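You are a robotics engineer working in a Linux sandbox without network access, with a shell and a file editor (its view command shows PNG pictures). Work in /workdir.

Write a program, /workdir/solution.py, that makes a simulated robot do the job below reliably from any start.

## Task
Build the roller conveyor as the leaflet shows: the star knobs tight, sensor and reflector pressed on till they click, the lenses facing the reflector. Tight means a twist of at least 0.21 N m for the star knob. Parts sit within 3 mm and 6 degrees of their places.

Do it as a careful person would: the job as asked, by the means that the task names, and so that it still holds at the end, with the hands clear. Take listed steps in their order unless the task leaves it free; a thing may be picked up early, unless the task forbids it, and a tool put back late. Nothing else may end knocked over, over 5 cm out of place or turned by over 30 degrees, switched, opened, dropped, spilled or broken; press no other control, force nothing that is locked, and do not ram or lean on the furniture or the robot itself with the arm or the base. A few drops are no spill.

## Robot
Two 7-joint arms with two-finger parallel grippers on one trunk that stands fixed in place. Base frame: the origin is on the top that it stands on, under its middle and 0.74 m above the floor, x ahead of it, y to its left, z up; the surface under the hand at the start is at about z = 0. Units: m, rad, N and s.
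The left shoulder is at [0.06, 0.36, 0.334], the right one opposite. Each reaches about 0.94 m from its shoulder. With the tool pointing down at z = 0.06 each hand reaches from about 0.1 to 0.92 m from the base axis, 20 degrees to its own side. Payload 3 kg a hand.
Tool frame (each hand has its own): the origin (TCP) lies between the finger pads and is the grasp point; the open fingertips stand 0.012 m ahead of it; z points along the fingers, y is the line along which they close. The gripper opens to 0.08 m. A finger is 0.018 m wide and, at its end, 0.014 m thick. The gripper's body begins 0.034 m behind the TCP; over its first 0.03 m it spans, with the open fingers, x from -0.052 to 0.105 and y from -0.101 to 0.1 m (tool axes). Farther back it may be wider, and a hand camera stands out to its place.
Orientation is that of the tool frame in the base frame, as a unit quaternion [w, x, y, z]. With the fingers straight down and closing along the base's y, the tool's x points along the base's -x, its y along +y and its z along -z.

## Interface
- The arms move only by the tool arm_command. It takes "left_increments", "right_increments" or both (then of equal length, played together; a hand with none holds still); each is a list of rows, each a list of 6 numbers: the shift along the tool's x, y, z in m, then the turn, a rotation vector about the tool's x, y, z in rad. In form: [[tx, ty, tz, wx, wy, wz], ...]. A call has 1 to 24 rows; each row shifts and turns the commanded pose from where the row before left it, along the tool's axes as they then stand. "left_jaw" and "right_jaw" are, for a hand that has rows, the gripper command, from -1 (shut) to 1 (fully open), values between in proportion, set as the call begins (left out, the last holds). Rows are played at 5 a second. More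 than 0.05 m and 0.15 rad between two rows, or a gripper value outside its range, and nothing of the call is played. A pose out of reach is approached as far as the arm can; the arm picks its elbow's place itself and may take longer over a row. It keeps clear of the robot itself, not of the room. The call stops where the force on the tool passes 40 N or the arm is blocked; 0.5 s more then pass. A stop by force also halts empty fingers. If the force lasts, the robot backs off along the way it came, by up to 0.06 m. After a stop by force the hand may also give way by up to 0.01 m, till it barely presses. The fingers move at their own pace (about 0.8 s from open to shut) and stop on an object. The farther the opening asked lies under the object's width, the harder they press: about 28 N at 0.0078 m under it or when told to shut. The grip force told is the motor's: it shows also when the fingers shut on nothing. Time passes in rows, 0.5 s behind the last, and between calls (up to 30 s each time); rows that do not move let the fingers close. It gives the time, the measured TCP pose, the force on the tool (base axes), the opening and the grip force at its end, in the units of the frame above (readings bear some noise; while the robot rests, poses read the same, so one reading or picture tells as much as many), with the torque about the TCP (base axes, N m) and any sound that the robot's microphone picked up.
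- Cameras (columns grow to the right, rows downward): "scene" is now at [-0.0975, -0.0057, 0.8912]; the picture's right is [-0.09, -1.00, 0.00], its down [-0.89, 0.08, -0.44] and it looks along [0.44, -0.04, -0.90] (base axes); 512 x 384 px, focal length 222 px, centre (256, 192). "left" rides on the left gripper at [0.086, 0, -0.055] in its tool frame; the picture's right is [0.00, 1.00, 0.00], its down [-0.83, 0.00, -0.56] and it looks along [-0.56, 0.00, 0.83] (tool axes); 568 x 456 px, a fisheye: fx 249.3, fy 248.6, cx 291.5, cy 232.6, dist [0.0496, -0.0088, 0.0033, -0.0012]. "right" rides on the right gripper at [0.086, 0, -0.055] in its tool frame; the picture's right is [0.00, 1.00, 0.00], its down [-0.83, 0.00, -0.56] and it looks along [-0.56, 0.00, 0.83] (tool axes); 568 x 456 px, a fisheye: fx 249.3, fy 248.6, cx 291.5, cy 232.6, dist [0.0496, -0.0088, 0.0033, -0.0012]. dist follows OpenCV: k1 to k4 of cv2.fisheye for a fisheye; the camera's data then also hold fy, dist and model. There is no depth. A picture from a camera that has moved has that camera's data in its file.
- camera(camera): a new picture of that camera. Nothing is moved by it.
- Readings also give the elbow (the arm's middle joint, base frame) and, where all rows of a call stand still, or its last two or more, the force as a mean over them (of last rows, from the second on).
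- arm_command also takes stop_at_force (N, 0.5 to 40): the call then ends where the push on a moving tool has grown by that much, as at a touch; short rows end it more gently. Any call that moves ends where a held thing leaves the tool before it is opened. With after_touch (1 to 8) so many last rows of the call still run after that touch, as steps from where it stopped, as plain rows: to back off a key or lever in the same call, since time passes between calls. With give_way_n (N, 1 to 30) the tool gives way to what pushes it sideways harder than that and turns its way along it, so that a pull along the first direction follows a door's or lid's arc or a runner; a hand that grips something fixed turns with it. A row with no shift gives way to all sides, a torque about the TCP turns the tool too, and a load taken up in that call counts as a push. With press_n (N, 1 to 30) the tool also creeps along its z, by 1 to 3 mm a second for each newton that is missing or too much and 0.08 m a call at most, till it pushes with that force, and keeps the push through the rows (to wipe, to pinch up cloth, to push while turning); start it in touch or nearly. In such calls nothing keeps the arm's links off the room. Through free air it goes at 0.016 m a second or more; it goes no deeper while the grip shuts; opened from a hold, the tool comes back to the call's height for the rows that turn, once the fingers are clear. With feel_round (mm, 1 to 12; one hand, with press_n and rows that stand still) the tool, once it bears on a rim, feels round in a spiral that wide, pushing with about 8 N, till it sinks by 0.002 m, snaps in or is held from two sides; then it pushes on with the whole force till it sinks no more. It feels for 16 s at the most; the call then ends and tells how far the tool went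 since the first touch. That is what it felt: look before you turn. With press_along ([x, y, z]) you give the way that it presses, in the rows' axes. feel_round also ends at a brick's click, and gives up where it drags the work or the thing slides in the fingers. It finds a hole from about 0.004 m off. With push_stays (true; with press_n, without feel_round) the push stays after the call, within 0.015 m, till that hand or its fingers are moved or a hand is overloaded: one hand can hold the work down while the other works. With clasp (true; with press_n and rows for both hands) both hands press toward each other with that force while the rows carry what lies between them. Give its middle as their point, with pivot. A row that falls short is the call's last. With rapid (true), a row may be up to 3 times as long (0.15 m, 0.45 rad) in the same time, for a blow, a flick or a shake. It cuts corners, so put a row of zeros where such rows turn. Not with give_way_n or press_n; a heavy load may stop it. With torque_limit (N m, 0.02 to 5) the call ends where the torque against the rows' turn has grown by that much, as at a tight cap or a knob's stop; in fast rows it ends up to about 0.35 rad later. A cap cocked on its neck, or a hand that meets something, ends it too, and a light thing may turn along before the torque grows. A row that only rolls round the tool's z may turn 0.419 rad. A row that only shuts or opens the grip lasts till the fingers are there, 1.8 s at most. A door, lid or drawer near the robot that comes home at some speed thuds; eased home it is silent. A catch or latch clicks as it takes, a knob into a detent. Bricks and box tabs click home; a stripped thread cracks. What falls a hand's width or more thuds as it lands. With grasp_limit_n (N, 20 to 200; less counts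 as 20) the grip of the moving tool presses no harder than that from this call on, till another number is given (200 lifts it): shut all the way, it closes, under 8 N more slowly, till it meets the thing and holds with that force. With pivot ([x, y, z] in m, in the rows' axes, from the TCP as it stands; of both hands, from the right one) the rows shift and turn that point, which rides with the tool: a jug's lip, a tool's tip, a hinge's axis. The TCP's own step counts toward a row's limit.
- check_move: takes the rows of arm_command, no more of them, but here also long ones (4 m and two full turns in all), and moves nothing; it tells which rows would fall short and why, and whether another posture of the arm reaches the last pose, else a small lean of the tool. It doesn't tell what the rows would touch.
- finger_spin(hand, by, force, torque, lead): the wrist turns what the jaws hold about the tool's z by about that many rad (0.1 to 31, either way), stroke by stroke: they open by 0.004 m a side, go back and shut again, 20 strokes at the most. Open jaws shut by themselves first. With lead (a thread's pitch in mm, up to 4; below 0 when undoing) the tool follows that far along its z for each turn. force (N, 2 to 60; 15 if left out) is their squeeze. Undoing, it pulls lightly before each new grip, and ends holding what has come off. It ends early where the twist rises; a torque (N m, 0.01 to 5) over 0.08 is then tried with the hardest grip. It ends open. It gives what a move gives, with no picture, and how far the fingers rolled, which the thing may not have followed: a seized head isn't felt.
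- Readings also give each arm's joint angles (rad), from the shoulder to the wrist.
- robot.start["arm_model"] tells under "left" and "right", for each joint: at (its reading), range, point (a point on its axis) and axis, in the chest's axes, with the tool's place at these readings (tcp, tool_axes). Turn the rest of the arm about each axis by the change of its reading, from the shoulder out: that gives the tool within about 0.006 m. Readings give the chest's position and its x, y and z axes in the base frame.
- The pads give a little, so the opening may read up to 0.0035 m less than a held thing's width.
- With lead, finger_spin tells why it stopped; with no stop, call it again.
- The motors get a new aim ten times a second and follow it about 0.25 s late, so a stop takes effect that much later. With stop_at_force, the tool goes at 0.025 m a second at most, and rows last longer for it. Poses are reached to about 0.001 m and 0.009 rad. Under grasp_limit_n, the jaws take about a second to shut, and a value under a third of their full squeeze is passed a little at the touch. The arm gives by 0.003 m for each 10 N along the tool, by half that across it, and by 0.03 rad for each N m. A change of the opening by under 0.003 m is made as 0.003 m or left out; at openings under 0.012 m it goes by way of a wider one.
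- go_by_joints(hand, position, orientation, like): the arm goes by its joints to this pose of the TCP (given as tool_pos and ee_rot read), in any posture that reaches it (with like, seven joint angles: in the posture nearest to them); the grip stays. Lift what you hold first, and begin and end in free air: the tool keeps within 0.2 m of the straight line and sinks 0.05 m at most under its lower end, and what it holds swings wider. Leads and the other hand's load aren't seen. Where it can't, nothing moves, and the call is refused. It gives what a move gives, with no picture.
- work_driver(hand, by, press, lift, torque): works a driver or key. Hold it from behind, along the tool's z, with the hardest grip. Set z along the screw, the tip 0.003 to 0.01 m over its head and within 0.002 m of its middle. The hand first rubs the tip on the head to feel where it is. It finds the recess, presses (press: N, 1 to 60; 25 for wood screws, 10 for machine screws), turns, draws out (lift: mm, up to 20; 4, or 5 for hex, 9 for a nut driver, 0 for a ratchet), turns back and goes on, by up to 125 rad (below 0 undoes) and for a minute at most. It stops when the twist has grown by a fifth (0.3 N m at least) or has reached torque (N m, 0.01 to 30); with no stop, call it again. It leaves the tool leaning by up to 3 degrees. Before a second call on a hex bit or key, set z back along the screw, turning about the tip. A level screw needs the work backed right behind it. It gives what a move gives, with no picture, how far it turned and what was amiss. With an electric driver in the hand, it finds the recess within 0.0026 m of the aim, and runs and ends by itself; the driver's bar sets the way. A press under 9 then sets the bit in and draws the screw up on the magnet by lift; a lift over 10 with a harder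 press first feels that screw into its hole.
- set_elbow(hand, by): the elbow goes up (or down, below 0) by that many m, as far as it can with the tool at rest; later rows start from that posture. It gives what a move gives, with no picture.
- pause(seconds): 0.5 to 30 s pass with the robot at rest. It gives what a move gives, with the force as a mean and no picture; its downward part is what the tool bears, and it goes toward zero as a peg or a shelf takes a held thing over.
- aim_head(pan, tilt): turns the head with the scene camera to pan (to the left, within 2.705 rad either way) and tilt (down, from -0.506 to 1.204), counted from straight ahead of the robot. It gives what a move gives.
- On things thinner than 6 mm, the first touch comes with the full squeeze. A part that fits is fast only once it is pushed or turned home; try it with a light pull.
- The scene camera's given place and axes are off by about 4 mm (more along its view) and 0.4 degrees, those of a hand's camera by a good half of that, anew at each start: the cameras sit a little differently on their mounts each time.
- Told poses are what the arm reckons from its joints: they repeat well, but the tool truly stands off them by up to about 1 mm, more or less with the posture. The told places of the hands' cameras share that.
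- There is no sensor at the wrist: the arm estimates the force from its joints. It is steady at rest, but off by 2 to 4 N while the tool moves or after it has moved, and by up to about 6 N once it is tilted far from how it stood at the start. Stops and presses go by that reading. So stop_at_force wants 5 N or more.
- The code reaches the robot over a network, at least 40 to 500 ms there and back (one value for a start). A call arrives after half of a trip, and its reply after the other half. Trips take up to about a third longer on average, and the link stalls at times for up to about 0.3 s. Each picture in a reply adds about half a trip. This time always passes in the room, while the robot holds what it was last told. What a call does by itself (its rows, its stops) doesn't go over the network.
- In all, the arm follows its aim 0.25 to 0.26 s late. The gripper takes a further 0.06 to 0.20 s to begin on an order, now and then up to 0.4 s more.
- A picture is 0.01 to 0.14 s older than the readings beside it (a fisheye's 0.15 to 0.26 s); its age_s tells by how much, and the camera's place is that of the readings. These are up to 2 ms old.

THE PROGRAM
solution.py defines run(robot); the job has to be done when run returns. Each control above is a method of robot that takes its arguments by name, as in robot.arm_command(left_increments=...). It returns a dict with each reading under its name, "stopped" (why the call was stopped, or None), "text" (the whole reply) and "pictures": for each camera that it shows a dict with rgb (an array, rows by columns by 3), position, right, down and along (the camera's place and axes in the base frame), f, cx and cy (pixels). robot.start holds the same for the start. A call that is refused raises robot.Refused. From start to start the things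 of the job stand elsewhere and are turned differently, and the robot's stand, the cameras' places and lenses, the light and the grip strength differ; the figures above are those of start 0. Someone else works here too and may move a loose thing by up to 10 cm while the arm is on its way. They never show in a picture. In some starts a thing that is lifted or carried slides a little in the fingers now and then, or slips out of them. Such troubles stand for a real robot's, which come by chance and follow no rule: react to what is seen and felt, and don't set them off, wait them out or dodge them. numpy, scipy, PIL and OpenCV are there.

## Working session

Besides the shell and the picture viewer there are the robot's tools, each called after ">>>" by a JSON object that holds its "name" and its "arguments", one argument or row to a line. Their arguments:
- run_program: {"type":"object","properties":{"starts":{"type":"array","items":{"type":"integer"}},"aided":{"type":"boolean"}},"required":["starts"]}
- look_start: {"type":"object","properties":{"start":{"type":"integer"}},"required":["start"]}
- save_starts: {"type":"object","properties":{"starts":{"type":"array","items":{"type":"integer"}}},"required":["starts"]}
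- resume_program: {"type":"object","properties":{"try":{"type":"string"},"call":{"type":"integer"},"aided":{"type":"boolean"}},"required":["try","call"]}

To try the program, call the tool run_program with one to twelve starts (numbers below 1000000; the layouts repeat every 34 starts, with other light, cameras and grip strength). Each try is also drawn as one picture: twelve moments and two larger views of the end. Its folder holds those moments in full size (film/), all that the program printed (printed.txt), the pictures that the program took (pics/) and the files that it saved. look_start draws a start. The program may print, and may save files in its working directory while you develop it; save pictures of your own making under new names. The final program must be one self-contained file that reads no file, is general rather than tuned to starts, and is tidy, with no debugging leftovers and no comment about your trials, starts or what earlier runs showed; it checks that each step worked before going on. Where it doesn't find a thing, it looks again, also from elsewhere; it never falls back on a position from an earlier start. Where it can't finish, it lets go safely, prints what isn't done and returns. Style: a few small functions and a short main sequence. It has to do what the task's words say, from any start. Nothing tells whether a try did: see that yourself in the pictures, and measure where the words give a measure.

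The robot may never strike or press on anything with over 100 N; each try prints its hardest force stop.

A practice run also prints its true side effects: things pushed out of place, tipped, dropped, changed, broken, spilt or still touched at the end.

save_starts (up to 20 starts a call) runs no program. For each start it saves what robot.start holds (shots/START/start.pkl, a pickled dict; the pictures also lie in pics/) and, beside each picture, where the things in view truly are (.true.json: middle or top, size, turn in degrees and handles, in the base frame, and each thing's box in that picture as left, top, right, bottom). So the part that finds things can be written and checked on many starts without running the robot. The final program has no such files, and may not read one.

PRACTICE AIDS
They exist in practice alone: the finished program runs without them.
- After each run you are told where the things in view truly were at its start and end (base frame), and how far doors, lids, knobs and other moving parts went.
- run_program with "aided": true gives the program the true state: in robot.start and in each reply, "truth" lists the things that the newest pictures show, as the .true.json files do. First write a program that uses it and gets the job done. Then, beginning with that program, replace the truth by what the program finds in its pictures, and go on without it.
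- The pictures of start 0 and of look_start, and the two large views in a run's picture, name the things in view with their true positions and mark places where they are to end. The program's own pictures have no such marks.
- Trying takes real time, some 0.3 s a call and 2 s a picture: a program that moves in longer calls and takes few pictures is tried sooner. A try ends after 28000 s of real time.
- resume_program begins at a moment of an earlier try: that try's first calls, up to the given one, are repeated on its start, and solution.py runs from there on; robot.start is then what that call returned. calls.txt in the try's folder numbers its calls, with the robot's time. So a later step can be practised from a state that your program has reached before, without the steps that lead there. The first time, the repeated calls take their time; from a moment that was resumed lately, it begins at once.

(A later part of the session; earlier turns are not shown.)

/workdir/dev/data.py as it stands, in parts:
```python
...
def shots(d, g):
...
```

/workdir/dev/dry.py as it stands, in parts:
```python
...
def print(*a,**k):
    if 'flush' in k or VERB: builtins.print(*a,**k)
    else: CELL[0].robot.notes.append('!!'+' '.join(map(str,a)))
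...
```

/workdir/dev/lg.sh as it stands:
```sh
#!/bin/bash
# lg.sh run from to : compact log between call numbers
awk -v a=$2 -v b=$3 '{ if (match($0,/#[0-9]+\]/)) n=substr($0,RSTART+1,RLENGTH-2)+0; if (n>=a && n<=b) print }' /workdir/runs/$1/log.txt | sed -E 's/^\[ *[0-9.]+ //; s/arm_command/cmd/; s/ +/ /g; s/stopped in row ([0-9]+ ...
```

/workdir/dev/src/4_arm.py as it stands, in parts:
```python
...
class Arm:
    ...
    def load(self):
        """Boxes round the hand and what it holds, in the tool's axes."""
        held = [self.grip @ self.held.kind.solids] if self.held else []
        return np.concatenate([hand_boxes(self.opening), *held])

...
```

>>> {"name": "run_program", "arguments": {
  "starts": [102,74,47,48,49,50,51,52,53,54,55,56],
  "aided": true
}}

```text
start 102: the program ran to its end; ended at 956 s after 580 calls; force stops 0; side effects: none; picture: runs/029_start102/film.png
truly, at the start (base frame, m): drive roller middle [0.452, 0.284, 0.02], turned -62.0 degrees; steel roller middle [0.412, 0.262, 0.02], turned -62.0 degrees; steel roller middle [0.493, 0.306, 0.02], turned -62.0 degrees; steel roller middle [0.533, 0.328, 0.02], turned -62.0 degrees; steel roller middle [0.435, -0.38, 0.02], turned -90.0 degrees; steel roller middle [0.481, -0.38, 0.02], turned -90.0 degrees; steel roller middle [0.527, -0.38, 0.02], turned -90.0 degrees; side guide middle [0.165, 0.005, 0.008], turned -86.0 degrees; side guide middle [0.237, -0.037, 0.008], turned -83.0 degrees; end stop middle [0.207, -0.309, 0.023], turned 12.0 degrees; star knob middle [0.314, 0.236, 0.012], turned -71.0 degrees; star knob middle [0.33, -0.26, 0.011], turned -60.0 degrees; star knob middle [0.315, 0.162, 0.012], turned -60.0 degrees; star knob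 middle [0.282, -0.39, 0.012], turned -113.0 degrees; light sensor middle [0.332, -0.354, 0.018], turned -112.0 degrees; reflector middle [0.176, 0.26, 0.018], turned -100.0 degrees
truly, at the end (base frame, m): drive roller middle [0.408, 0.113, 0.052], turned 180.0 degrees; steel roller middle [0.407, 0.065, 0.052], turned 0.0 degrees; steel roller middle [0.407, 0.017, 0.052], turned -180.0 degrees; steel roller middle [0.408, -0.031, 0.052], turned 0.0 degrees; steel roller middle [0.408, -0.079, 0.052], turned 180.0 degrees; steel roller middle [0.407, -0.175, 0.052], turned -180.0 degrees; steel roller middle [0.408, -0.127, 0.052], turned -180.0 degrees; side guide middle [0.33, -0.031, 0.068], turned 90.0 degrees; side guide middle [0.483, -0.03, 0.068], turned 90.0 degrees; end stop middle [0.207, -0.309, 0.023], turned 12.0 degrees; star knob middle [0.49, 0.415, 0.013], turned -79.0 degrees; star knob middle [0.33, -0.28, 0.012], turned -52.0 degrees; star knob middle [0.315, 0.162, 0.012], turned -60.0 degrees; star knob middle [0.282, -0.39, 0.012], turned -113.0 degrees; light sensor middle [0.621, -0.42, 0.018], turned -112.0 degrees; reflector middle [0.176, 0.26, 0.018], turned -100.0 degrees
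steel roller 5: no arm finds a way to the steel roller
star knob 1: the left hand was held up: stopped in row 5 (left hand): the held thing left the tool; the commanded pose is now the measured one
star knob 1: the star knob is no longer where it was
star knob 1: the star knob is no longer where it was
star knob 1: the star knob is no longer where it was
star knob 1: the star knob is no longer where it was
Stopped: gave up on the star knob 1. Not done: star knob 1, star knob 2, star knob 3, star knob 4, light sensor, reflector, end stop.

start 74: the program ran to its end; ended at 1256 s after 693 calls; force stops 0; side effects: none; picture: runs/029_start74/film.png
truly, at the start (base frame, m): drive roller middle [0.415, 0.436, 0.02], turned -90.0 degrees; steel roller middle [0.369, 0.436, 0.02], turned -90.0 degrees; steel roller middle [0.461, 0.436, 0.02], turned -90.0 degrees; steel roller middle [0.507, 0.436, 0.02], turned -90.0 degrees; steel roller middle [0.401, -0.141, 0.02], turned -113.0 degrees; steel roller middle [0.443, -0.159, 0.02], turned -113.0 degrees; steel roller middle [0.485, -0.177, 0.02], turned -113.0 degrees; side guide middle [0.2, 0.229, 0.008], turned -87.0 degrees; side guide middle [0.261, 0.156, 0.008], turned -96.0 degrees; end stop middle [0.147, -0.008, 0.023], turned -3.0 degrees; star knob middle [0.266, 0.427, 0.012], turned -117.0 degrees; star knob middle [0.26, -0.048, 0.012], turned -79.0 degrees; star knob middle [0.307, 0.351, 0.012], turned -86.0 degrees; star knob middle [0.251, -0.13, 0.012], turned -76.0 degrees; light sensor middle [0.181, -0.134, 0.018], turned -127.0 degrees; reflector middle [0.231, 0.512, 0.018], turned -60.0 degrees
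truly, at the end (base frame, m): drive roller middle [0.406, 0.313, 0.052], turned 180.0 degrees; steel roller middle [0.407, 0.265, 0.052], turned 0.0 degrees; steel roller middle [0.408, 0.217, 0.052], turned -180.0 degrees; steel roller middle [0.408, 0.169, 0.052], turned 0.0 degrees; steel roller middle [0.407, 0.122, 0.052], turned 0.0 degrees; steel roller middle [0.408, 0.074, 0.052], turned -180.0 degrees; steel roller middle [0.407, 0.025, 0.052], turned -180.0 degrees; side guide middle [0.482, 0.17, 0.068], turned -90.0 degrees; side guide middle [0.331, 0.17, 0.068], turned -90.0 degrees; end stop middle [0.407, -0.035, 0.059], turned -90.0 degrees; star knob middle [0.331, 0.049, 0.087], turned -35.0 degrees; star knob middle [0.483, 0.289, 0.087], turned -158.0 degrees; star knob middle [0.483, 0.049, 0.087], turned 87.0 degrees; star knob middle [0.331, 0.289, 0.087], turned 22.0 degrees; light sensor middle [0.483, -0.003, 0.078], turned -90.0 degrees; reflector middle [0.331, -0.003, 0.078], turned -90.0 degrees
steel roller 1: the steel roller is no longer where it was

start 47: the program ran to its end; ended at 1076 s after 649 calls; force stops 0; side effects: none; picture: runs/029_start47/film.png
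truly, at the start (base frame, m): drive roller middle [0.459, 0.384, 0.02], turned -82.0 degrees; steel roller middle [0.413, 0.378, 0.02], turned -82.0 degrees; steel roller middle [0.504, 0.39, 0.02], turned -82.0 degrees; steel roller middle [0.55, 0.396, 0.02], turned -82.0 degrees; steel roller middle [0.471, -0.308, 0.02], turned -78.0 degrees; steel roller middle [0.516, -0.299, 0.02], turned -78.0 degrees; steel roller middle [0.561, -0.289, 0.02], turned -78.0 degrees; side guide middle [0.194, 0.051, 0.008], turned -92.0 degrees; side guide middle [0.27, 0.073, 0.008], turned -96.0 degrees; end stop middle [0.133, -0.125, 0.023], turned 16.0 degrees; star knob middle [0.354, 0.322, 0.012], turned -93.0 degrees; star knob middle [0.244, -0.118, 0.012], turned -104.0 degrees; star knob middle [0.238, 0.273, 0.012], turned -112.0 degrees; star knob middle [0.242, -0.248, 0.012], turned -100.0 degrees; light sensor middle [0.287, -0.356, 0.018], turned -102.0 degrees; reflector middle [0.25, 0.409, 0.018], turned -108.0 degrees
truly, at the end (base frame, m): drive roller middle [0.407, 0.213, 0.052], turned 180.0 degrees; steel roller middle [0.408, 0.165, 0.052], turned -180.0 degrees; steel roller middle [0.407, 0.117, 0.052], turned 180.0 degrees; steel roller middle [0.408, 0.069, 0.052], turned -180.0 degrees; steel roller middle [0.407, 0.021, 0.052], turned -180.0 degrees; steel roller middle [0.407, -0.027, 0.052], turned -180.0 degrees; steel roller middle [0.407, -0.075, 0.052], turned 0.0 degrees; side guide middle [0.483, 0.07, 0.068], turned 90.0 degrees; side guide middle [0.331, 0.07, 0.068], turned 90.0 degrees; end stop middle [0.408, -0.135, 0.059], turned -90.0 degrees; star knob middle [0.331, -0.051, 0.087], turned -58.0 degrees; star knob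 middle [0.483, 0.189, 0.087], turned -158.0 degrees; star knob middle [0.331, 0.189, 0.087], turned 27.0 degrees; star knob middle [0.483, -0.051, 0.087], turned -48.0 degrees; light sensor middle [0.483, -0.103, 0.078], turned -89.0 degrees; reflector middle [0.331, -0.103, 0.078], turned -90.0 degrees

start 48: the program ran to its end; ended at 1154 s after 699 calls; force stops 0; side effects: none; picture: runs/029_start48/film.png
truly, at the start (base frame, m): drive roller middle [0.486, 0.395, 0.02], turned -73.0 degrees; steel roller middle [0.442, 0.382, 0.02], turned -73.0 degrees; steel roller middle [0.53, 0.409, 0.02], turned -73.0 degrees; steel roller middle [0.575, 0.422, 0.02], turned -73.0 degrees; steel roller middle [0.439, -0.255, 0.02], turned -73.0 degrees; steel roller middle [0.483, -0.242, 0.02], turned -73.0 degrees; steel roller middle [0.527, -0.229, 0.02], turned -73.0 degrees; side guide middle [0.214, 0.055, 0.008], turned -86.0 degrees; side guide middle [0.272, 0.035, 0.008], turned -93.0 degrees; end stop middle [0.156, -0.132, 0.023], turned -2.0 degrees; star knob middle [0.401, 0.262, 0.012], turned -94.0 degrees; star knob middle [0.359, -0.176, 0.012], turned -116.0 degrees; star knob middle [0.327, 0.323, 0.012], turned -90.0 degrees; star knob middle [0.237, -0.157, 0.012], turned -65.0 degrees; light sensor middle [0.313, -0.29, 0.018], turned -124.0 degrees; reflector middle [0.346, 0.426, 0.018], turned -127.0 degrees
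truly, at the end (base frame, m): drive roller middle [0.408, 0.213, 0.052], turned 180.0 degrees; steel roller middle [0.408, 0.165, 0.052], turned 180.0 degrees; steel roller middle [0.407, 0.117, 0.052], turned -180.0 degrees; steel roller middle [0.407, 0.069, 0.052], turned 0.0 degrees; steel roller middle [0.407, 0.021, 0.052], turned 0.0 degrees; steel roller middle [0.407, -0.027, 0.052], turned 0.0 degrees; steel roller middle [0.408, -0.075, 0.052], turned -180.0 degrees; side guide middle [0.484, 0.07, 0.068], turned 90.0 degrees; side guide middle [0.331, 0.069, 0.068], turned -90.0 degrees; end stop middle [0.156, -0.132, 0.023], turned -2.0 degrees; star knob middle [0.452, -0.004, 0.059], turned 57.0 degrees; star knob middle [0.331, 0.189, 0.087], turned 88.0 degrees; star knob middle [0.483, -0.051, 0.087], turned 24.0 degrees; star knob middle [0.483, 0.189, 0.087], turned -98.0 degrees; light sensor middle [0.313, -0.29, 0.018], turned -124.0 degrees; reflector middle [0.346, 0.426, 0.018], turned -127.0 degrees
star knob 3: the star knob is not in the fingers
star knob 3: the left hand was held up: stopped in row 2 (left hand): the force on the tool changed by as much as was asked; the commanded pose now lies on the row's line, as far along as the tool got
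star knob 4: no loose star knob is to be seen
star knob 4: no loose star knob is to be seen
star knob 4: no loose star knob is to be seen
star knob 4: no loose star knob is to be seen
star knob 4: no loose star knob is to be seen
Stopped: gave up on the star knob 4. Not done: star knob 4, light sensor, reflector, end stop.

start 49: the program ran to its end; ended at 665 s after 329 calls; force stops 0; side effects: none; picture: runs/029_start49/film.png
truly, at the start (base frame, m): drive roller middle [0.395, 0.332, 0.02], turned -90.0 degrees; steel roller middle [0.349, 0.332, 0.02], turned -90.0 degrees; steel roller middle [0.441, 0.332, 0.02], turned -90.0 degrees; steel roller middle [0.487, 0.333, 0.02], turned -90.0 degrees; steel roller middle [0.371, -0.297, 0.02], turned -68.0 degrees; steel roller middle [0.414, -0.28, 0.02], turned -68.0 degrees; steel roller middle [0.457, -0.263, 0.02], turned -68.0 degrees; side guide middle [0.164, 0.034, 0.008], turned -96.0 degrees; side guide middle [0.243, 0.053, 0.008], turned -98.0 degrees; end stop middle [0.242, -0.228, 0.023], turned 0.0 degrees; star knob middle [0.229, 0.253, 0.012], turned -85.0 degrees; star knob middle [0.286, -0.172, 0.012], turned -84.0 degrees; star knob middle [0.285, 0.296, 0.012], turned -102.0 degrees; star knob middle [0.195, -0.23, 0.012], turned -80.0 degrees; light sensor middle [0.283, -0.343, 0.018], turned -86.0 degrees; reflector middle [0.297, 0.382, 0.018], turned -91.0 degrees
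truly, at the end (base frame, m): drive roller middle [0.407, 0.213, 0.052], turned 0.0 degrees; steel roller middle [0.408, -0.075, 0.052], turned -180.0 degrees; steel roller middle [0.407, 0.165, 0.052], turned -180.0 degrees; steel roller middle [0.407, 0.117, 0.052], turned -180.0 degrees; steel roller middle [0.407, -0.027, 0.052], turned -180.0 degrees; steel roller middle [0.408, 0.069, 0.052], turned 0.0 degrees; steel roller middle [0.407, 0.021, 0.052], turned -180.0 degrees; side guide middle [0.483, 0.069, 0.068], turned 90.0 degrees; side guide middle [0.331, 0.07, 0.068], turned -90.0 degrees; end stop middle [0.242, -0.228, 0.023], turned 0.0 degrees; star knob middle [0.229, 0.253, 0.012], turned -85.0 degrees; star knob middle [0.286, -0.172, 0.012], turned -84.0 degrees; star knob middle [0.285, 0.296, 0.012], turned -102.0 degrees; star knob middle [0.195, -0.23, 0.012], turned -80.0 degrees; light sensor middle [0.283, -0.343, 0.018], turned -86.0 degrees; reflector middle [0.297, 0.382, 0.018], turned -91.0 degrees
steel roller 1: the steel roller is no longer where it was
steel roller 1: the left hand was held up: stopped in row 4 (left hand): the held thing left the tool; the commanded pose is now the measured one
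star knob 1: the right arm finds no way to [ 0.36 -0.72  0.38]
star knob 1: the right arm finds no way to [ 0.44 -0.35  0.28]
star knob 1: the right arm finds no way to [ 0.35 -0.22  0.28]
star knob 1: the right arm finds no way to [ 0.38 -0.28  0.28]
star knob 1: the right arm finds no way to [ 0.44 -0.35  0.28]
Stopped: gave up on the star knob 1. Not done: star knob 1, star knob 2, star knob 3, star knob 4, light sensor, reflector, end stop.

start 50: the program ran to its end; ended at 1098 s after 698 calls; force stops 0; side effects: none; picture: runs/029_start50/film.png
truly, at the start (base frame, m): drive roller middle [0.491, 0.412, 0.02], turned -112.0 degrees; steel roller middle [0.448, 0.429, 0.02], turned -112.0 degrees; steel roller middle [0.534, 0.395, 0.02], turned -112.0 degrees; steel roller middle [0.577, 0.378, 0.02], turned -112.0 degrees; steel roller middle [0.487, -0.287, 0.02], turned -95.0 degrees; steel roller middle [0.533, -0.291, 0.02], turned -95.0 degrees; steel roller middle [0.579, -0.295, 0.02], turned -95.0 degrees; side guide middle [0.165, 0.055, 0.008], turned -103.0 degrees; side guide middle [0.238, 0.092, 0.008], turned -90.0 degrees; end stop middle [0.23, -0.269, 0.023], turned 15.0 degrees; star knob middle [0.239, 0.315, 0.012], turned -99.0 degrees; star knob middle [0.381, -0.177, 0.012], turned -84.0 degrees; star knob middle [0.347, 0.323, 0.012], turned -115.0 degrees; star knob middle [0.2, -0.132, 0.012], turned -64.0 degrees; light sensor middle [0.396, -0.29, 0.018], turned -81.0 degrees; reflector middle [0.261, 0.406, 0.018], turned -72.0 degrees
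truly, at the end (base frame, m): drive roller middle [0.407, 0.213, 0.052], turned 0.0 degrees; steel roller middle [0.408, 0.165, 0.052], turned 0.0 degrees; steel roller middle [0.408, 0.117, 0.052], turned -180.0 degrees; steel roller middle [0.408, 0.069, 0.052], turned 180.0 degrees; steel roller middle [0.408, -0.027, 0.052], turned 0.0 degrees; steel roller middle [0.407, -0.075, 0.052], turned -180.0 degrees; steel roller middle [0.408, 0.021, 0.052], turned 180.0 degrees; side guide middle [0.482, 0.068, 0.068], turned 90.0 degrees; side guide middle [0.331, 0.069, 0.068], turned 90.0 degrees; end stop middle [0.407, -0.135, 0.059], turned 90.0 degrees; star knob middle [0.331, 0.189, 0.087], turned 87.0 degrees; star knob middle [0.483, -0.051, 0.087], turned 145.0 degrees; star knob middle [0.331, -0.051, 0.087], turned 145.0 degrees; star knob middle [0.483, 0.189, 0.087], turned 143.0 degrees; light sensor middle [0.483, -0.103, 0.078], turned -90.0 degrees; reflector middle [0.331, -0.103, 0.078], turned -90.0 degrees

start 51: the program ran to its end; ended at 1248 s after 683 calls; force stops 0; side effects: none; picture: runs/029_start51/film.png
truly, at the start (base frame, m): drive roller middle [0.42, 0.267, 0.02], turned -71.0 degrees; steel roller middle [0.377, 0.252, 0.02], turned -71.0 degrees; steel roller middle [0.464, 0.282, 0.02], turned -71.0 degrees; steel roller middle [0.507, 0.297, 0.02], turned -71.0 degrees; steel roller middle [0.405, -0.41, 0.02], turned -103.0 degrees; steel roller middle [0.45, -0.421, 0.02], turned -103.0 degrees; steel roller middle [0.495, -0.431, 0.02], turned -103.0 degrees; side guide middle [0.223, 0.057, 0.008], turned -89.0 degrees; side guide middle [0.284, -0.073, 0.008], turned -86.0 degrees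; end stop middle [0.192, -0.299, 0.023], turned -20.0 degrees; star knob middle [0.264, 0.248, 0.012], turned -88.0 degrees; star knob middle [0.312, -0.276, 0.012], turned -107.0 degrees; star knob middle [0.292, 0.184, 0.012], turned -77.0 degrees; star knob middle [0.334, -0.338, 0.012], turned -102.0 degrees; light sensor middle [0.279, -0.422, 0.018], turned -91.0 degrees; reflector middle [0.188, 0.246, 0.018], turned -124.0 degrees
truly, at the end (base frame, m): drive roller middle [0.407, 0.113, 0.052], turned 0.0 degrees; steel roller middle [0.408, 0.065, 0.052], turned 180.0 degrees; steel roller middle [0.408, 0.017, 0.052], turned -180.0 degrees; steel roller middle [0.408, -0.031, 0.052], turned 0.0 degrees; steel roller middle [0.407, -0.079, 0.052], turned -180.0 degrees; steel roller middle [0.407, -0.127, 0.052], turned -180.0 degrees; steel roller middle [0.407, -0.175, 0.052], turned 0.0 degrees; side guide middle [0.483, -0.03, 0.068], turned -90.0 degrees; side guide middle [0.33, -0.03, 0.068], turned -90.0 degrees; end stop middle [0.406, -0.235, 0.059], turned 90.0 degrees; star knob middle [0.331, 0.089, 0.087], turned -94.0 degrees; star knob middle [0.331, -0.151, 0.087], turned 145.0 degrees; star knob middle [0.483, 0.089, 0.087], turned -98.0 degrees; star knob middle [0.483, -0.151, 0.087], turned -43.0 degrees; light sensor middle [0.483, -0.203, 0.078], turned -90.0 degrees; reflector middle [0.331, -0.203, 0.078], turned -90.0 degrees

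start 52: the program ran to its end; ended at 1510 s after 769 calls; force stops 0; side effects: none; picture: runs/029_start52/film.png
truly, at the start (base frame, m): drive roller middle [0.455, 0.398, 0.02], turned -120.0 degrees; steel roller middle [0.415, 0.42, 0.02], turned -120.0 degrees; steel roller middle [0.495, 0.375, 0.02], turned -120.0 degrees; steel roller middle [0.535, 0.352, 0.02], turned -120.0 degrees; steel roller middle [0.437, -0.294, 0.02], turned -100.0 degrees; steel roller middle [0.483, -0.302, 0.02], turned -100.0 degrees; steel roller middle [0.528, -0.311, 0.02], turned -100.0 degrees; side guide middle [0.184, 0.11, 0.008], turned -82.0 degrees; side guide middle [0.257, 0.033, 0.008], turned -94.0 degrees; end stop middle [0.213, -0.269, 0.023], turned 8.0 degrees; star knob middle [0.286, 0.351, 0.012], turned -81.0 degrees; star knob middle [0.148, -0.084, 0.012], turned -116.0 degrees; star knob middle [0.286, 0.248, 0.012], turned -104.0 degrees; star knob middle [0.285, -0.263, 0.012], turned -105.0 degrees; light sensor middle [0.364, -0.353, 0.018], turned -70.0 degrees; reflector middle [0.239, 0.423, 0.018], turned -118.0 degrees
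truly, at the end (base frame, m): drive roller middle [0.407, 0.213, 0.052], turned -180.0 degrees; steel roller middle [0.407, 0.165, 0.052], turned 180.0 degrees; steel roller middle [0.408, 0.117, 0.052], turned -180.0 degrees; steel roller middle [0.408, 0.069, 0.052], turned 180.0 degrees; steel roller middle [0.408, 0.022, 0.052], turned -180.0 degrees; steel roller middle [0.408, -0.027, 0.052], turned 180.0 degrees; steel roller middle [0.407, -0.075, 0.052], turned -180.0 degrees; side guide middle [0.483, 0.069, 0.068], turned -90.0 degrees; side guide middle [0.331, 0.069, 0.068], turned 90.0 degrees; end stop middle [0.407, -0.135, 0.059], turned 90.0 degrees; star knob middle [0.483, 0.189, 0.087], turned 80.0 degrees; star knob middle [0.331, -0.051, 0.087], turned 23.0 degrees; star knob middle [0.331, 0.189, 0.087], turned -107.0 degrees; light sensor middle [0.483, -0.103, 0.078], turned -90.0 degrees; reflector middle [0.331, -0.103, 0.078], turned -90.0 degrees; roller holder middle [0.482, -0.302, 0.011], turned -101.0 degrees
steel roller 4: the right hand was held up: stopped in row 4 (right hand): the held thing left the tool; the commanded pose is now the measured one
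steel roller 6: the right hand was held up: stopped in row 4 (right hand): the held thing left the tool; the commanded pose is now the measured one
near side guide: the right hand was held up: stopped in row 4 (right hand): the held thing left the tool; the commanded pose is now the measured one

start 53: the program ran to its end; ended at 1311 s after 710 calls; force stops 1, the hardest at 40 N; side effects: none; picture: runs/029_start53/film.png
truly, at the start (base frame, m): drive roller middle [0.496, 0.389, 0.02], turned -106.0 degrees; steel roller middle [0.451, 0.402, 0.02], turned -106.0 degrees; steel roller middle [0.54, 0.377, 0.02], turned -106.0 degrees; steel roller middle [0.584, 0.364, 0.02], turned -106.0 degrees; steel roller middle [0.417, -0.298, 0.02], turned -54.0 degrees; steel roller middle [0.454, -0.271, 0.02], turned -54.0 degrees; steel roller middle [0.492, -0.244, 0.02], turned -54.0 degrees; side guide middle [0.168, 0.094, 0.008], turned -93.0 degrees; side guide middle [0.269, 0.028, 0.008], turned -90.0 degrees; end stop middle [0.207, -0.196, 0.023], turned 16.0 degrees; star knob middle [0.305, 0.318, 0.012], turned -108.0 degrees; star knob middle [0.308, -0.184, 0.012], turned -107.0 degrees; star knob middle [0.225, 0.244, 0.012], turned -67.0 degrees; star knob middle [0.284, -0.241, 0.012], turned -87.0 degrees; light sensor middle [0.325, -0.298, 0.018], turned -117.0 degrees; reflector middle [0.376, 0.335, 0.018], turned -69.0 degrees
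truly, at the end (base frame, m): drive roller middle [0.407, 0.213, 0.052], turned -180.0 degrees; steel roller middle [0.407, 0.165, 0.052], turned -180.0 degrees; steel roller middle [0.408, 0.117, 0.052], turned 180.0 degrees; steel roller middle [0.407, 0.069, 0.052], turned 0.0 degrees; steel roller middle [0.407, -0.075, 0.052], turned 0.0 degrees; steel roller middle [0.407, -0.027, 0.052], turned 180.0 degrees; steel roller middle [0.407, 0.021, 0.052], turned -180.0 degrees; side guide middle [0.483, 0.068, 0.068], turned 90.0 degrees; side guide middle [0.331, 0.069, 0.068], turned 90.0 degrees; end stop middle [0.407, -0.135, 0.059], turned -90.0 degrees; star knob middle [0.331, -0.051, 0.087], turned 83.0 degrees; star knob middle [0.483, 0.189, 0.087], turned 144.0 degrees; star knob middle [0.483, -0.051, 0.087], turned -160.0 degrees; light sensor middle [0.483, -0.103, 0.078], turned -90.0 degrees; reflector middle [0.331, -0.103, 0.078], turned -90.0 degrees; roller holder middle [0.453, -0.272, 0.011], turned -55.0 degrees
steel roller 1: the steel roller is no longer where it was
steel roller 3: the steel roller is no longer where it was
steel roller 3: the steel roller is no longer where it was

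start 54: the program ran to its end; ended at 682 s after 427 calls; force stops 0; side effects: none; picture: runs/029_start54/film.png
truly, at the start (base frame, m): drive roller middle [0.478, 0.375, 0.02], turned -63.0 degrees; steel roller middle [0.437, 0.354, 0.02], turned -63.0 degrees; steel roller middle [0.519, 0.395, 0.02], turned -63.0 degrees; steel roller middle [0.56, 0.416, 0.02], turned -63.0 degrees; steel roller middle [0.402, -0.3, 0.02], turned -124.0 degrees; steel roller middle [0.44, -0.326, 0.02], turned -124.0 degrees; steel roller middle [0.478, -0.351, 0.02], turned -124.0 degrees; side guide middle [0.195, 0.076, 0.008], turned -79.0 degrees; side guide middle [0.271, 0.02, 0.008], turned -87.0 degrees; end stop middle [0.21, -0.203, 0.023], turned 10.0 degrees; star knob middle [0.227, 0.313, 0.012], turned -77.0 degrees; star knob middle [0.307, -0.165, 0.012], turned -88.0 degrees; star knob middle [0.305, 0.29, 0.012], turned -121.0 degrees; star knob middle [0.291, -0.234, 0.012], turned -100.0 degrees; light sensor middle [0.296, -0.34, 0.018], turned -65.0 degrees; reflector middle [0.259, 0.362, 0.018], turned -73.0 degrees
truly, at the end (base frame, m): drive roller middle [0.407, 0.213, 0.052], turned 180.0 degrees; steel roller middle [0.407, 0.165, 0.052], turned 0.0 degrees; steel roller middle [0.407, 0.117, 0.052], turned 0.0 degrees; steel roller middle [0.408, 0.069, 0.052], turned 0.0 degrees; steel roller middle [0.407, -0.075, 0.052], turned 0.0 degrees; steel roller middle [0.407, -0.026, 0.052], turned -180.0 degrees; steel roller middle [0.408, 0.022, 0.052], turned -180.0 degrees; side guide middle [0.483, 0.069, 0.068], turned 90.0 degrees; side guide middle [0.331, 0.069, 0.068], turned 90.0 degrees; end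 stop middle [0.21, -0.203, 0.023], turned 10.0 degrees; star knob middle [0.227, 0.313, 0.012], turned -77.0 degrees; star knob middle [0.297, -0.165, 0.012], turned -88.0 degrees; star knob middle [0.331, 0.189, 0.087], turned 134.0 degrees; star knob middle [0.483, 0.189, 0.087], turned -157.0 degrees; light sensor middle [0.296, -0.34, 0.018], turned -65.0 degrees; reflector middle [0.259, 0.362, 0.018], turned -73.0 degrees
star knob 3: the right hand was held up: it fell short
star knob 3: the right arm finds no way to [ 0.44 -0.35  0.28]
star knob 3: the right arm finds no way to [ 0.35 -0.22  0.28]
star knob 3: the right arm finds no way to [ 0.38 -0.28  0.28]
star knob 3: the right arm finds no way to [ 0.44 -0.35  0.28]
Stopped: gave up on the star knob 3. Not done: star knob 3, star knob 4, light sensor, reflector, end stop.

start 55: the program ran to its end; ended at 1415 s after 818 calls; force stops 1, the hardest at 44 N; side effects: none; picture: runs/029_start55/film.png
truly, at the start (base frame, m): drive roller middle [0.421, 0.411, 0.02], turned -123.0 degrees; steel roller middle [0.383, 0.436, 0.02], turned -123.0 degrees; steel roller middle [0.46, 0.386, 0.02], turned -123.0 degrees; steel roller middle [0.498, 0.361, 0.02], turned -123.0 degrees; steel roller middle [0.374, -0.316, 0.02], turned -87.0 degrees; steel roller middle [0.42, -0.314, 0.02], turned -87.0 degrees; steel roller middle [0.466, -0.311, 0.02], turned -87.0 degrees; side guide middle [0.185, 0.089, 0.008], turned -93.0 degrees; side guide middle [0.261, 0.028, 0.008], turned -90.0 degrees; end stop middle [0.097, -0.161, 0.023], turned 36.0 degrees; star knob middle [0.21, 0.292, 0.012], turned -117.0 degrees; star knob middle [0.267, -0.184, 0.012], turned -66.0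 degrees; star knob middle [0.27, 0.216, 0.012], turned -95.0 degrees; star knob middle [0.362, -0.164, 0.012], turned -116.0 degrees; light sensor middle [0.175, -0.292, 0.018], turned -88.0 degrees; reflector middle [0.272, 0.297, 0.018], turned -98.0 degrees
truly, at the end (base frame, m): drive roller middle [0.408, 0.213, 0.052], turned 0.0 degrees; steel roller middle [0.407, 0.165, 0.052], turned 0.0 degrees; steel roller middle [0.407, 0.069, 0.052], turned 0.0 degrees; steel roller middle [0.407, 0.117, 0.052], turned -180.0 degrees; steel roller middle [0.408, 0.021, 0.052], turned -180.0 degrees; steel roller middle [0.408, -0.075, 0.052], turned 0.0 degrees; steel roller middle [0.407, -0.027, 0.052], turned 0.0 degrees; side guide middle [0.483, 0.069, 0.068], turned -90.0 degrees; side guide middle [0.331, 0.069, 0.068], turned 90.0 degrees; end stop middle [0.408, -0.135, 0.059], turned -90.0 degrees; star knob middle [0.331, -0.051, 0.087], turned 77.0 degrees; star knob middle [0.483, 0.189, 0.087], turned -93.0 degrees; star knob middle [0.331, 0.189, 0.087], turned 36.0 degrees; star knob middle [0.483, -0.051, 0.087], turned 77.0 degrees; light sensor middle [0.483, -0.103, 0.078], turned -90.0 degrees; reflector middle [0.331, -0.103, 0.078], turned -90.0 degrees
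steel roller 6: the right hand was held up: stopped in row 4 (right hand): the held thing left the tool; the commanded pose is now the measured one
star knob 2: the right hand was held up: stopped in row 2 (right hand): the force on the tool passed its limit at 44 N (the readings are from after the stop); the commanded pose is now the measured one
star knob 2: arm_command was refused: row 1 steps farther than a row can; nothing moved

start 56: the program ran to its end; ended at 1427 s after 795 calls; force stops 0; side effects: none; picture: runs/029_start56/film.png
truly, at the start (base frame, m): drive roller middle [0.478, 0.405, 0.02], turned -106.0 degrees; steel roller middle [0.434, 0.418, 0.02], turned -106.0 degrees; steel roller middle [0.522, 0.393, 0.02], turned -106.0 degrees; steel roller middle [0.566, 0.38, 0.02], turned -106.0 degrees; steel roller middle [0.406, -0.273, 0.02], turned -51.0 degrees; steel roller middle [0.441, -0.244, 0.02], turned -51.0 degrees; steel roller middle [0.477, -0.215, 0.02], turned -51.0 degrees; side guide middle [0.179, 0.069, 0.008], turned -79.0 degrees; side guide middle [0.275, 0.043, 0.008], turned -92.0 degrees; end stop middle [0.216, -0.237, 0.023], turned -20.0 degrees; star knob middle [0.276, 0.331, 0.012], turned -90.0 degrees; star knob middle [0.306, -0.177, 0.012], turned -117.0 degrees; star knob middle [0.341, 0.296, 0.012], turned -67.0 degrees; star knob middle [0.288, -0.261, 0.012], turned -92.0 degrees; light sensor middle [0.312, -0.347, 0.018], turned -102.0 degrees; reflector middle [0.228, 0.327, 0.018], turned -75.0 degrees
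truly, at the end (base frame, m): drive roller middle [0.407, 0.213, 0.052], turned 0.0 degrees; steel roller middle [0.408, 0.165, 0.052], turned -180.0 degrees; steel roller middle [0.407, 0.069, 0.052], turned 180.0 degrees; steel roller middle [0.408, 0.117, 0.052], turned 0.0 degrees; steel roller middle [0.408, -0.075, 0.052], turned 180.0 degrees; steel roller middle [0.408, -0.027, 0.052], turned -180.0 degrees; steel roller middle [0.408, 0.021, 0.052], turned 0.0 degrees; side guide middle [0.483, 0.069, 0.068], turned 90.0 degrees; side guide middle [0.33, 0.069, 0.068], turned -90.0 degrees; end stop middle [0.408, -0.135, 0.059], turned 90.0 degrees; star knob middle [0.331, -0.051, 0.087], turned -159.0 degrees; star knob middle [0.483, -0.051, 0.087], turned 136.0 degrees; star knob middle [0.483, 0.189, 0.087], turned -162.0 degrees; star knob middle [0.331, 0.189, 0.087], turned -37.0 degrees; light sensor middle [0.483, -0.103, 0.078], turned -90.0 degrees; reflector middle [0.331, -0.103, 0.078], turned -90.0 degrees
steel roller 1: the steel roller is no longer where it was
star knob 2: the star knob is no longer where it was
```

```bash
cd /workdir; grep -n "STEP\|PRINT" runs/029_start102/log.txt | cut -c1-100 | sed -n 6,16p; grep "find \(star\|light\|rack\)" runs/029_start102/log.txt | cut -c1-260 | head -12
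```

```text
212:[ 223.8 #161] STEP steel roller 5
335:[ 393.1 #270] PRINT steel roller 5: no arm finds a way to the steel roller
358:[ 417.5 #289] STEP steel roller 5
391:[ 470.7 #311] STEP steel roller 6
421:[ 493.2 #329] STEP far side guide
460:[ 537.9 #358] STEP near side guide
497:[ 582.8 #385] STEP star knob 1
584:[ 722.5 #469] PRINT star knob 1: the left hand was held up: stopped in row 5 (left hand): the he
606:[ 746.4 #489] STEP star knob 1
613:[ 776.7 #496] PRINT star knob 1: the star knob is no longer where it was
634:[ 803.3 #515] STEP star knob 1
[  57.1 #44] find rack [0, 1, 5, 6] ['[472.78 294.77  10.29][ -0.11  -0.8  118.19]']
[  57.1 #44] find rack [0, 1, 5, 6] ['[ 480.43 -381.2     8.92][-0.35  0.   89.74]']
[  57.1 #44] find star knob [0, 1, 5, 6] ['[314.91 162.71  10.45][-0.01 -0.02  0.36]', '[314.07 235.73  10.57][ 0.02 -0.03 47.87]', '[ 281.29 -390.43    9.01][-0.01  0.01  6.73]', '[ 329.35 -261.34   11.28][-0.01  0.01 57.04]']
[  57.1 #44] find light sensor [0, 1, 5, 6] ['[ 331.49 -355.52   15.69][ -0.08   0.2  163.09]']
[ 417.5 #289] find rack [60, 61, 62, 63] ['[472.2  295.63  10.09][  0.47  -0.33 118.27]']
[ 417.5 #289] find rack [60, 61, 62, 63] ['[ 481.16 -380.07    8.94][-0.17 -0.14 89.63]']
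[ 417.5 #289] find star knob [60, 61, 62, 63] ['[314.57 163.17  10.55][ 0.01 -0.06 -0.04]', '[ 281.59 -389.54    9.11][-0.04 -0.01  7.64]', '[313.91 236.34  10.75][ 0.02 -0.11 48.67]', '[ 329.81 -259.75   10.32][-0.01  0.05 61.63]']
[ 417.5 #289] find light sensor [60, 61, 62, 63] ['[ 620.33 -420.43   16.25][ -0.17   0.12 156.95]']
[ 658.6 #434] find rack [92, 93, 94, 95] ['[472.37 295.23   9.82][  0.34  -0.45 118.22]']
[ 658.6 #434] find rack [92, 93, 94, 95] ['[ 480.68 -380.58    8.59][-0.04 -0.12 89.66]']
[ 658.6 #434] find star knob [92, 93, 94, 95] ['[314.55 163.31   9.6 ][ 0.02 -0.09  0.09]', '[313.86 236.57  10.04][ 0.03 -0.13 48.16]', '[ 281.72 -390.46    8.44][-0.06 -0.01  7.43]', '[ 328.88 -280.52   11.04][-0.14  0.22 69.18]']
[ 658.6 #434] find light sensor [92, 93, 94, 95] ['[ 621.09 -421.52   15.88][ -0.27   0.12 156.2 ]']
```

View /workdir/runs/029_start102/film.png

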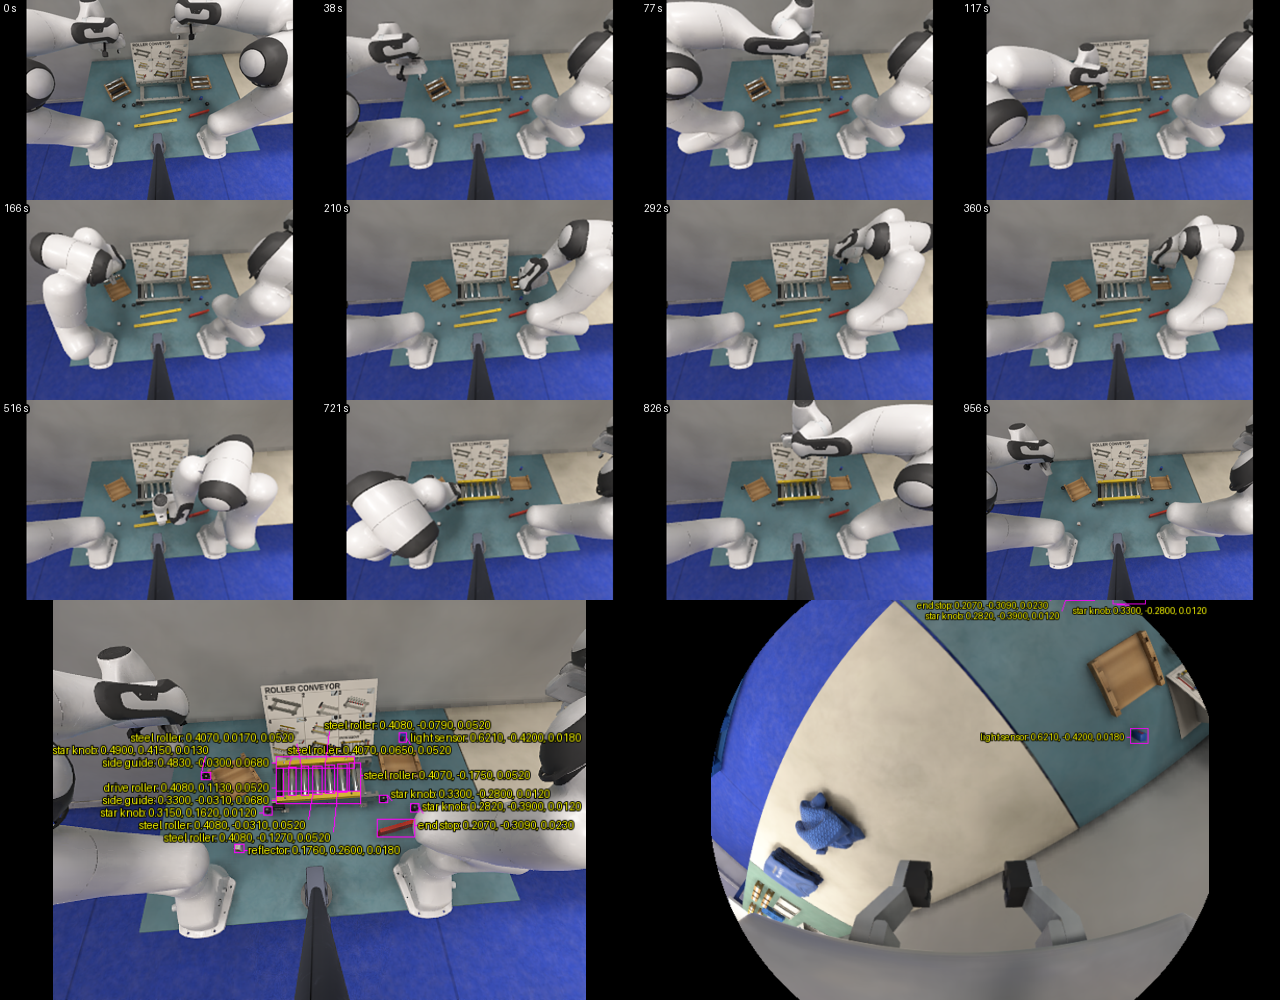

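```bash
cd /workdir && dev/lg.sh 029_start102 450 470 210; dev/lg.sh 029_start102 489 496 190 | grep -v "find \(steel\|side\|drive\|rack\|leaf\|light\|refl\|end\)"; python3 - <<'E'
import pickle
S=pickle.load(open('runs/029_start102/shots.pkl','rb'))
print([t for t in S[-2]['truth'] or [] if t['name']=='star knob' and t['centre'][1]>.35], [t for s in S[-6:] for t in s['truth'] or [] if t['name']=='star knob' and t['centre'][1]>.35][-1])
E
```

```text
#450] go_by_joints left 0  [380.5 -0. 200. ] F [ 0.5 -0.3 0. ] T 0.04 w 0.0363 {like: array([ 2.44, -0.61, -1.58, 2.39, -0.81, 0.93, -0.89]), off: 0.03}
#451] check [313.84 236.55 80.04][-164.3 -73.44 -0.2 ] row 2 (row 2: joint 4 at its end (1 is at the shoulder); short by 0.046 m and 0.0 rad; another posture of the arm reaches the last pose)
#452] go_by_joints left 0  [380.4 0.2 360.1] F [0.3 0. 0.2] T -0.05 w 0.0363 {like: array([ 2.13, -0.57, -1.11, 2.21, -0.54, 1.25, -1.03]), off: 0.05}
#453] check [313.84 236.55 80.04][-164.3 -73.44 -0.2 ] row 2 (row 2: joint 4 at its end (1 is at the shoulder); short by 0.046 m and 0.0 rad; another posture of the arm reaches the last pose)
#454] go_by_joints left 0  [353.4 94.8 359.8] F [0.3 0.5 0.6] T -0.02 w 0.0363 {like: array([ 1.77, -0.79, -0.86, 2.45, -0.59, 1.33, -1.05]), off: 0.01}
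#455] check [313.84 236.55 80.04][-164.3 -73.44 -0.2 ] row 2 (row 2: joint 4 at its end (1 is at the shoulder); short by 0.046 m and 0.0 rad; another posture of the arm reaches the last pose)
#456] check [313.84 236.55 80.04][-164.3 -73.44 -0.2 ] row 4 (row 4: joint 4 at its end (1 is at the shoulder); short by 0.046 m and 0.0 rad; another posture of the arm reaches the last pose)
#457] check [313.84 236.55 80.04][-164.3 -73.44 -0.2 ] row 2 (row 2: joint 4 at its end (1 is at the shoulder); short by 0.046 m and 0.0 rad; another posture of the arm reaches the last pose)
#458] go_by_joints left 0  [333.4 166.1 200.2] F [-1.2 0.2 -0.6] T 0.02 w 0.0363 {like: array([-0.43, -0.91, 1.18, 2.82, 0.98, 1.06, 0.58]), off: 0.05}
#460] cmd left 5  [313.7 236.9 80. ] F [0.6 0.1 0.6] T -0.11 w 0.0363 
#461] look left 97
#461] fit star knob [97] [-0.65 -0.47 -0.7 ][0.15 0.07 0.24] 0.64 ERR [-0.3 0. -1.2] yaw -0.6 tilt 0.2/0
#462] cmd left 2  [313.9 235.5 45.9] F [0.3 0.1 0.8] T 0.06 w 0.0363 
#463] look left 98
#463] fit star knob [98] [-1.17 -0.64 -0.53][0.09 0.06 0.58] 0.58 ERR [-1.5 -0.6 -1. ] yaw -0.0 tilt 0.1/0
#463] fit star knob [97, 98] [ 1.11 0.32 -1.08][ 0.23 0.29 -0.39] 0.52 ERR [-0.4 -0.3 -1.6] yaw -0.4 tilt 0.4/0
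#464] cmd left 2 {saf: 12} [314.2 235.1 20.9] F [-1.4 0.8 0.2] T 0.02 w 0.0363 
#465] cmd left 1 {left_jaw: -1.0} [314.2 235.2 20.9] F [-1.4 0.7 0.2] T 0.01 w 0.0291 
#466] cmd left 4  [314.6 236. 70.1] F [-0.2 1. -0.2] T -0.11 w 0.0291 
#467] look left 99
#467] fit star knob [99] [ 1.44 -0.2 -0.01][-0. -0. 0.07] 0.31 ERR [ 1.1 0.1 -0.9] yaw -10.3 tilt 0.4/0
#467] fit star knob [99] [-1.91 -0.26 1.86][-0.01 0.26 0.04] 0.39 ERR [-2.3 0. 1. ] yaw -10.3 tilt 0.6/0
#469] cmd left 6  [352.8 97.6 198.7] F [-0.3 -0.1 0.7] T -0.02 w 0.0 STOP5 the held thing left the tool {q: array([-0.52, -0.75, 1.31, 2.65, 0.92, 0.98, 0.74])}
#469] PRINT star knob 1: the left hand was held up: STOP5 the held thing left the tool
#470] cmd left 1  [352.9 97.5 198.6] F [0.1 0.4 0.5] T -0.05 w 0.0 
#489] look right 104
#489] find star knob [100, 101, 102, 103] [[314.35 163.37 9.68][ 0.04 -0.12 -0.46], [ 329.18 -280.49 9.28][-0.17 0.19 68.82], [ 281.62 -390.35 8.28][-0.08 -0.04 7.31], [486.66 413.24 10.13][
#489] STEP star knob 1
#491] cmd right 20  [ 360.5 -720.7 379.2] F [ 0.8 0.5 -2.1] T -0.04 w 0.0363 
#492] cmd left 1 {left_jaw: -0.09999999999999987} [360.8 719.8 379.7] F [-1. 0.1 -0.9] T -0.03 w 0.036 
#493] go_by_joints left 0  [486.7 413.2 200.1] F [ 0.2 -0.5 0.2] T -0.03 w 0.036 {like: array([-0.05, -0.13, -0.08, 2.61, -0.02, 0.67, 1.93]), off: 0.07}
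#495] cmd left 4  [486.2 413.4 80.6] F [-1.8 0.4 -0.5] T 0.05 w 0.036 
#496] look left 105
#496] fit star knob [105] [-0.36 -1.33 -0.06][-0.04 0.05 3.06] 0.17 ERR [-4.2 -1. -1.6] yaw -9.2 tilt 0.1/56
#496] PRINT star knob 1: the star knob is no longer where it was
[{'name': 'star knob', 'centre': [0.49, 0.415, 0.013], 'size': [0.032, 0.028, 0.023], 'yaw': -79.0, 'tilt': 56, 'foot_top_z': [-0.011, 0.037]}] {'name': 'star knob', 'centre': [0.49, 0.415, 0.013], 'size': [0.032, 0.028, 0.023], 'yaw': -79.0, 'tilt': 56, 'foot_top_z': [-0.011, 0.037]}
```

```bash
cd /workdir && dev/lg.sh 029_start102 150 272 170 | grep -v "   fit\| fit " | cut -c1-170 | awk 'NR<=14 || /check|REFUSED|PRINT/' | head -50
```

```text
#150] cmd right 1 {right_jaw: -1.0} [ 435.8 -382.2 26.2] F [ 0.5 1.5 -0.7] T 0.16 w 0.0245 
#151] cmd right 4  [ 435.5 -382.4 76.4] F [-1.5 -1.4 -4. ] T -0.17 w 0.0245 
#152] look right 38
#154] cmd right 23  [405.3 -80.3 84. ] F [-0.1 1.1 -1.8] T 0.07 w 0.0245 
#155] look right 39
#156] cmd right 2 {saf: 10} [405. -80.1 72.8] F [-1.4 -0.7 -1.3] T 0.12 w 0.0245 
#157] look right 40
#158] cmd right 10 {saf: 8} [405.3 -79.6 58.2] F [ 0.3 -0.7 0.7] T 0.15 w 0.0245 STOP10 touch 
#159] cmd right 1 {right_jaw: -0.22499999999999998} [405.3 -79.7 58.1] F [-0.1 -0.5 -1.1] T 0.15 w 0.0313 
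#160] cmd right 3  [405.1 -79.7 107.7] F [-0.7 0.4 -2.7] T -0.05 w 0.0313 
#161] look right 41
#161] STEP steel roller 5
#163] cmd right 24  [ 331.9 -355.6 114.8] F [ 1. 0.3 -0.4] T -0.01 w 0.0313 
#164] cmd right 2  [ 331.9 -355.7 88.9] F [0.3 0.3 0. ] T 0.09 w 0.0313 
#270] PRINT steel roller 5: no arm finds a way to the steel roller
```

```bash
cd /workdir && dev/lg.sh 029_start102 164 270 175 | grep -v " fit " | awk 'NR<=22' ; echo ...; dev/lg.sh 029_start102 264 276 175 | grep -v " fit " | grep -v find
```

```text
#164] cmd right 2  [ 331.9 -355.7 88.9] F [0.3 0.3 0. ] T 0.09 w 0.0313 
#165] look right 42
#166] cmd right 2  [ 332.2 -354.1 59.1] F [0.1 1.6 0.9] T 0.11 w 0.0313 
#167] look right 43
#168] cmd right 2 {saf: 12} [ 332.1 -354.1 30.2] F [ 0.9 1.3 -0.8] T 0.12 w 0.0313 
#169] cmd right 1 {right_jaw: -1.0} [ 332.1 -354.1 30.1] F [ 0.9 1.3 -1. ] T 0.12 w 0.0195 
#170] cmd right 4  [ 331.7 -354.4 80.3] F [ 0. 1.7 -2.1] T -0.18 w 0.0195 
#171] look right 44
#173] cmd right 16  [ 351.3 -509.9 71.4] F [-0.2 0.2 -1.6] T 0.17 w 0.0195 
#174] cmd right 1  [ 351.4 -509.8 39.6] F [ 0.7 -1.1 -3.2] T 0.11 w 0.0195 
#175] cmd right 5 {saf: 6} [ 350.6 -510.9 30.3] F [ 0.1 -0.1 -2.2] T 0.21 w 0.0195 
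#176] cmd right 1 {right_jaw: -0.19999999999999996} [ 350.6 -510.9 30.3] F [ 0.1 -0.1 -2. ] T 0.2 w 0.0325 
#177] cmd right 3  [ 349.8 -510.6 80.3] F [-0.8 -2.4 -2.6] T -0.04 w 0.0325 
#179] cmd right 5  [ 350. -510.4 200.8] F [ 0.1 0. -1.1] T 0.07 w 0.0325 
#180] go_by_joints right 0  [ 350.4 -511.3 200.4] F [ 0.9 -0.7 -1.4] T 0.11 w 0.0325 {like: array([ 0.49, -0.85, -1.1 , 2.85, -0.92, 1. , -1.01]), off: 0.03}
#182] cmd right 4  [ 350.4 -510.5 90.7] F [ 0.7 -0.2 -1.1] T 0.14 w 0.0325 
#183] look right 45
#184] cmd right 2  [ 350.3 -511.9 59.5] F [-1.1 0.8 -0.7] T -0.07 w 0.0325 
#185] look right 46
#186] cmd right 2 {saf: 12} [ 350.4 -511.7 29.5] F [-0.1 -1. 0. ] T 0.16 w 0.0325 
#187] cmd right 1 {right_jaw: -1.0} [ 350.4 -511.7 29.5] F [-0.6 -1. -0.2] T 0.17 w 0.0195 
#188] cmd right 4  [ 350.2 -511.9 79.7] F [-1.1 -0.4 -2.7] T -0.03 w 0.0195 
...
#265] cmd right 24  [ 619.9 -420.4 239.4] F [-0.6 0.8 -2.1] T 0.02 w 0.0192 
#266] cmd right 11  [ 619.5 -419.9 70.9] F [-2.4 -0.8 0.5] T 0.02 w 0.0192 
#267] cmd right 1  [ 620.2 -420.2 38.9] F [-0.2 0.9 -1.2] T 0.0 w 0.0192 
#268] cmd right 5 {saf: 6} [ 620.1 -420.2 30.7] F [-1.1 0.2 1.3] T 0.09 w 0.0192 
#269] cmd right 1 {right_jaw: -0.19999999999999996} [ 619.9 -420.2 29.1] F [-1.5 0.2 -1.8] T 0.1 w 0.0322 
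#270] cmd right 3  [ 619.6 -419.8 78.6] F [-0.8 0.4 -0.8] T -0.04 w 0.0322 
#271] cmd right 1 {right_jaw: 0.004999999999999893} [ 619.5 -419.8 79.3] F [-0.8 0.4 -0.6] T -0.03 w 0.0403 
#272] cmd right 2  [ 619.7 -420.2 149.5] F [-0.4 -1.5 -1.6] T 0.0 w 0.0403 
#274] cmd right 11  [ 440.2 -349.5 280.2] F [-0.2 -0.5 -1. ] T -0.11 w 0.0403 
#275] look right 60
```

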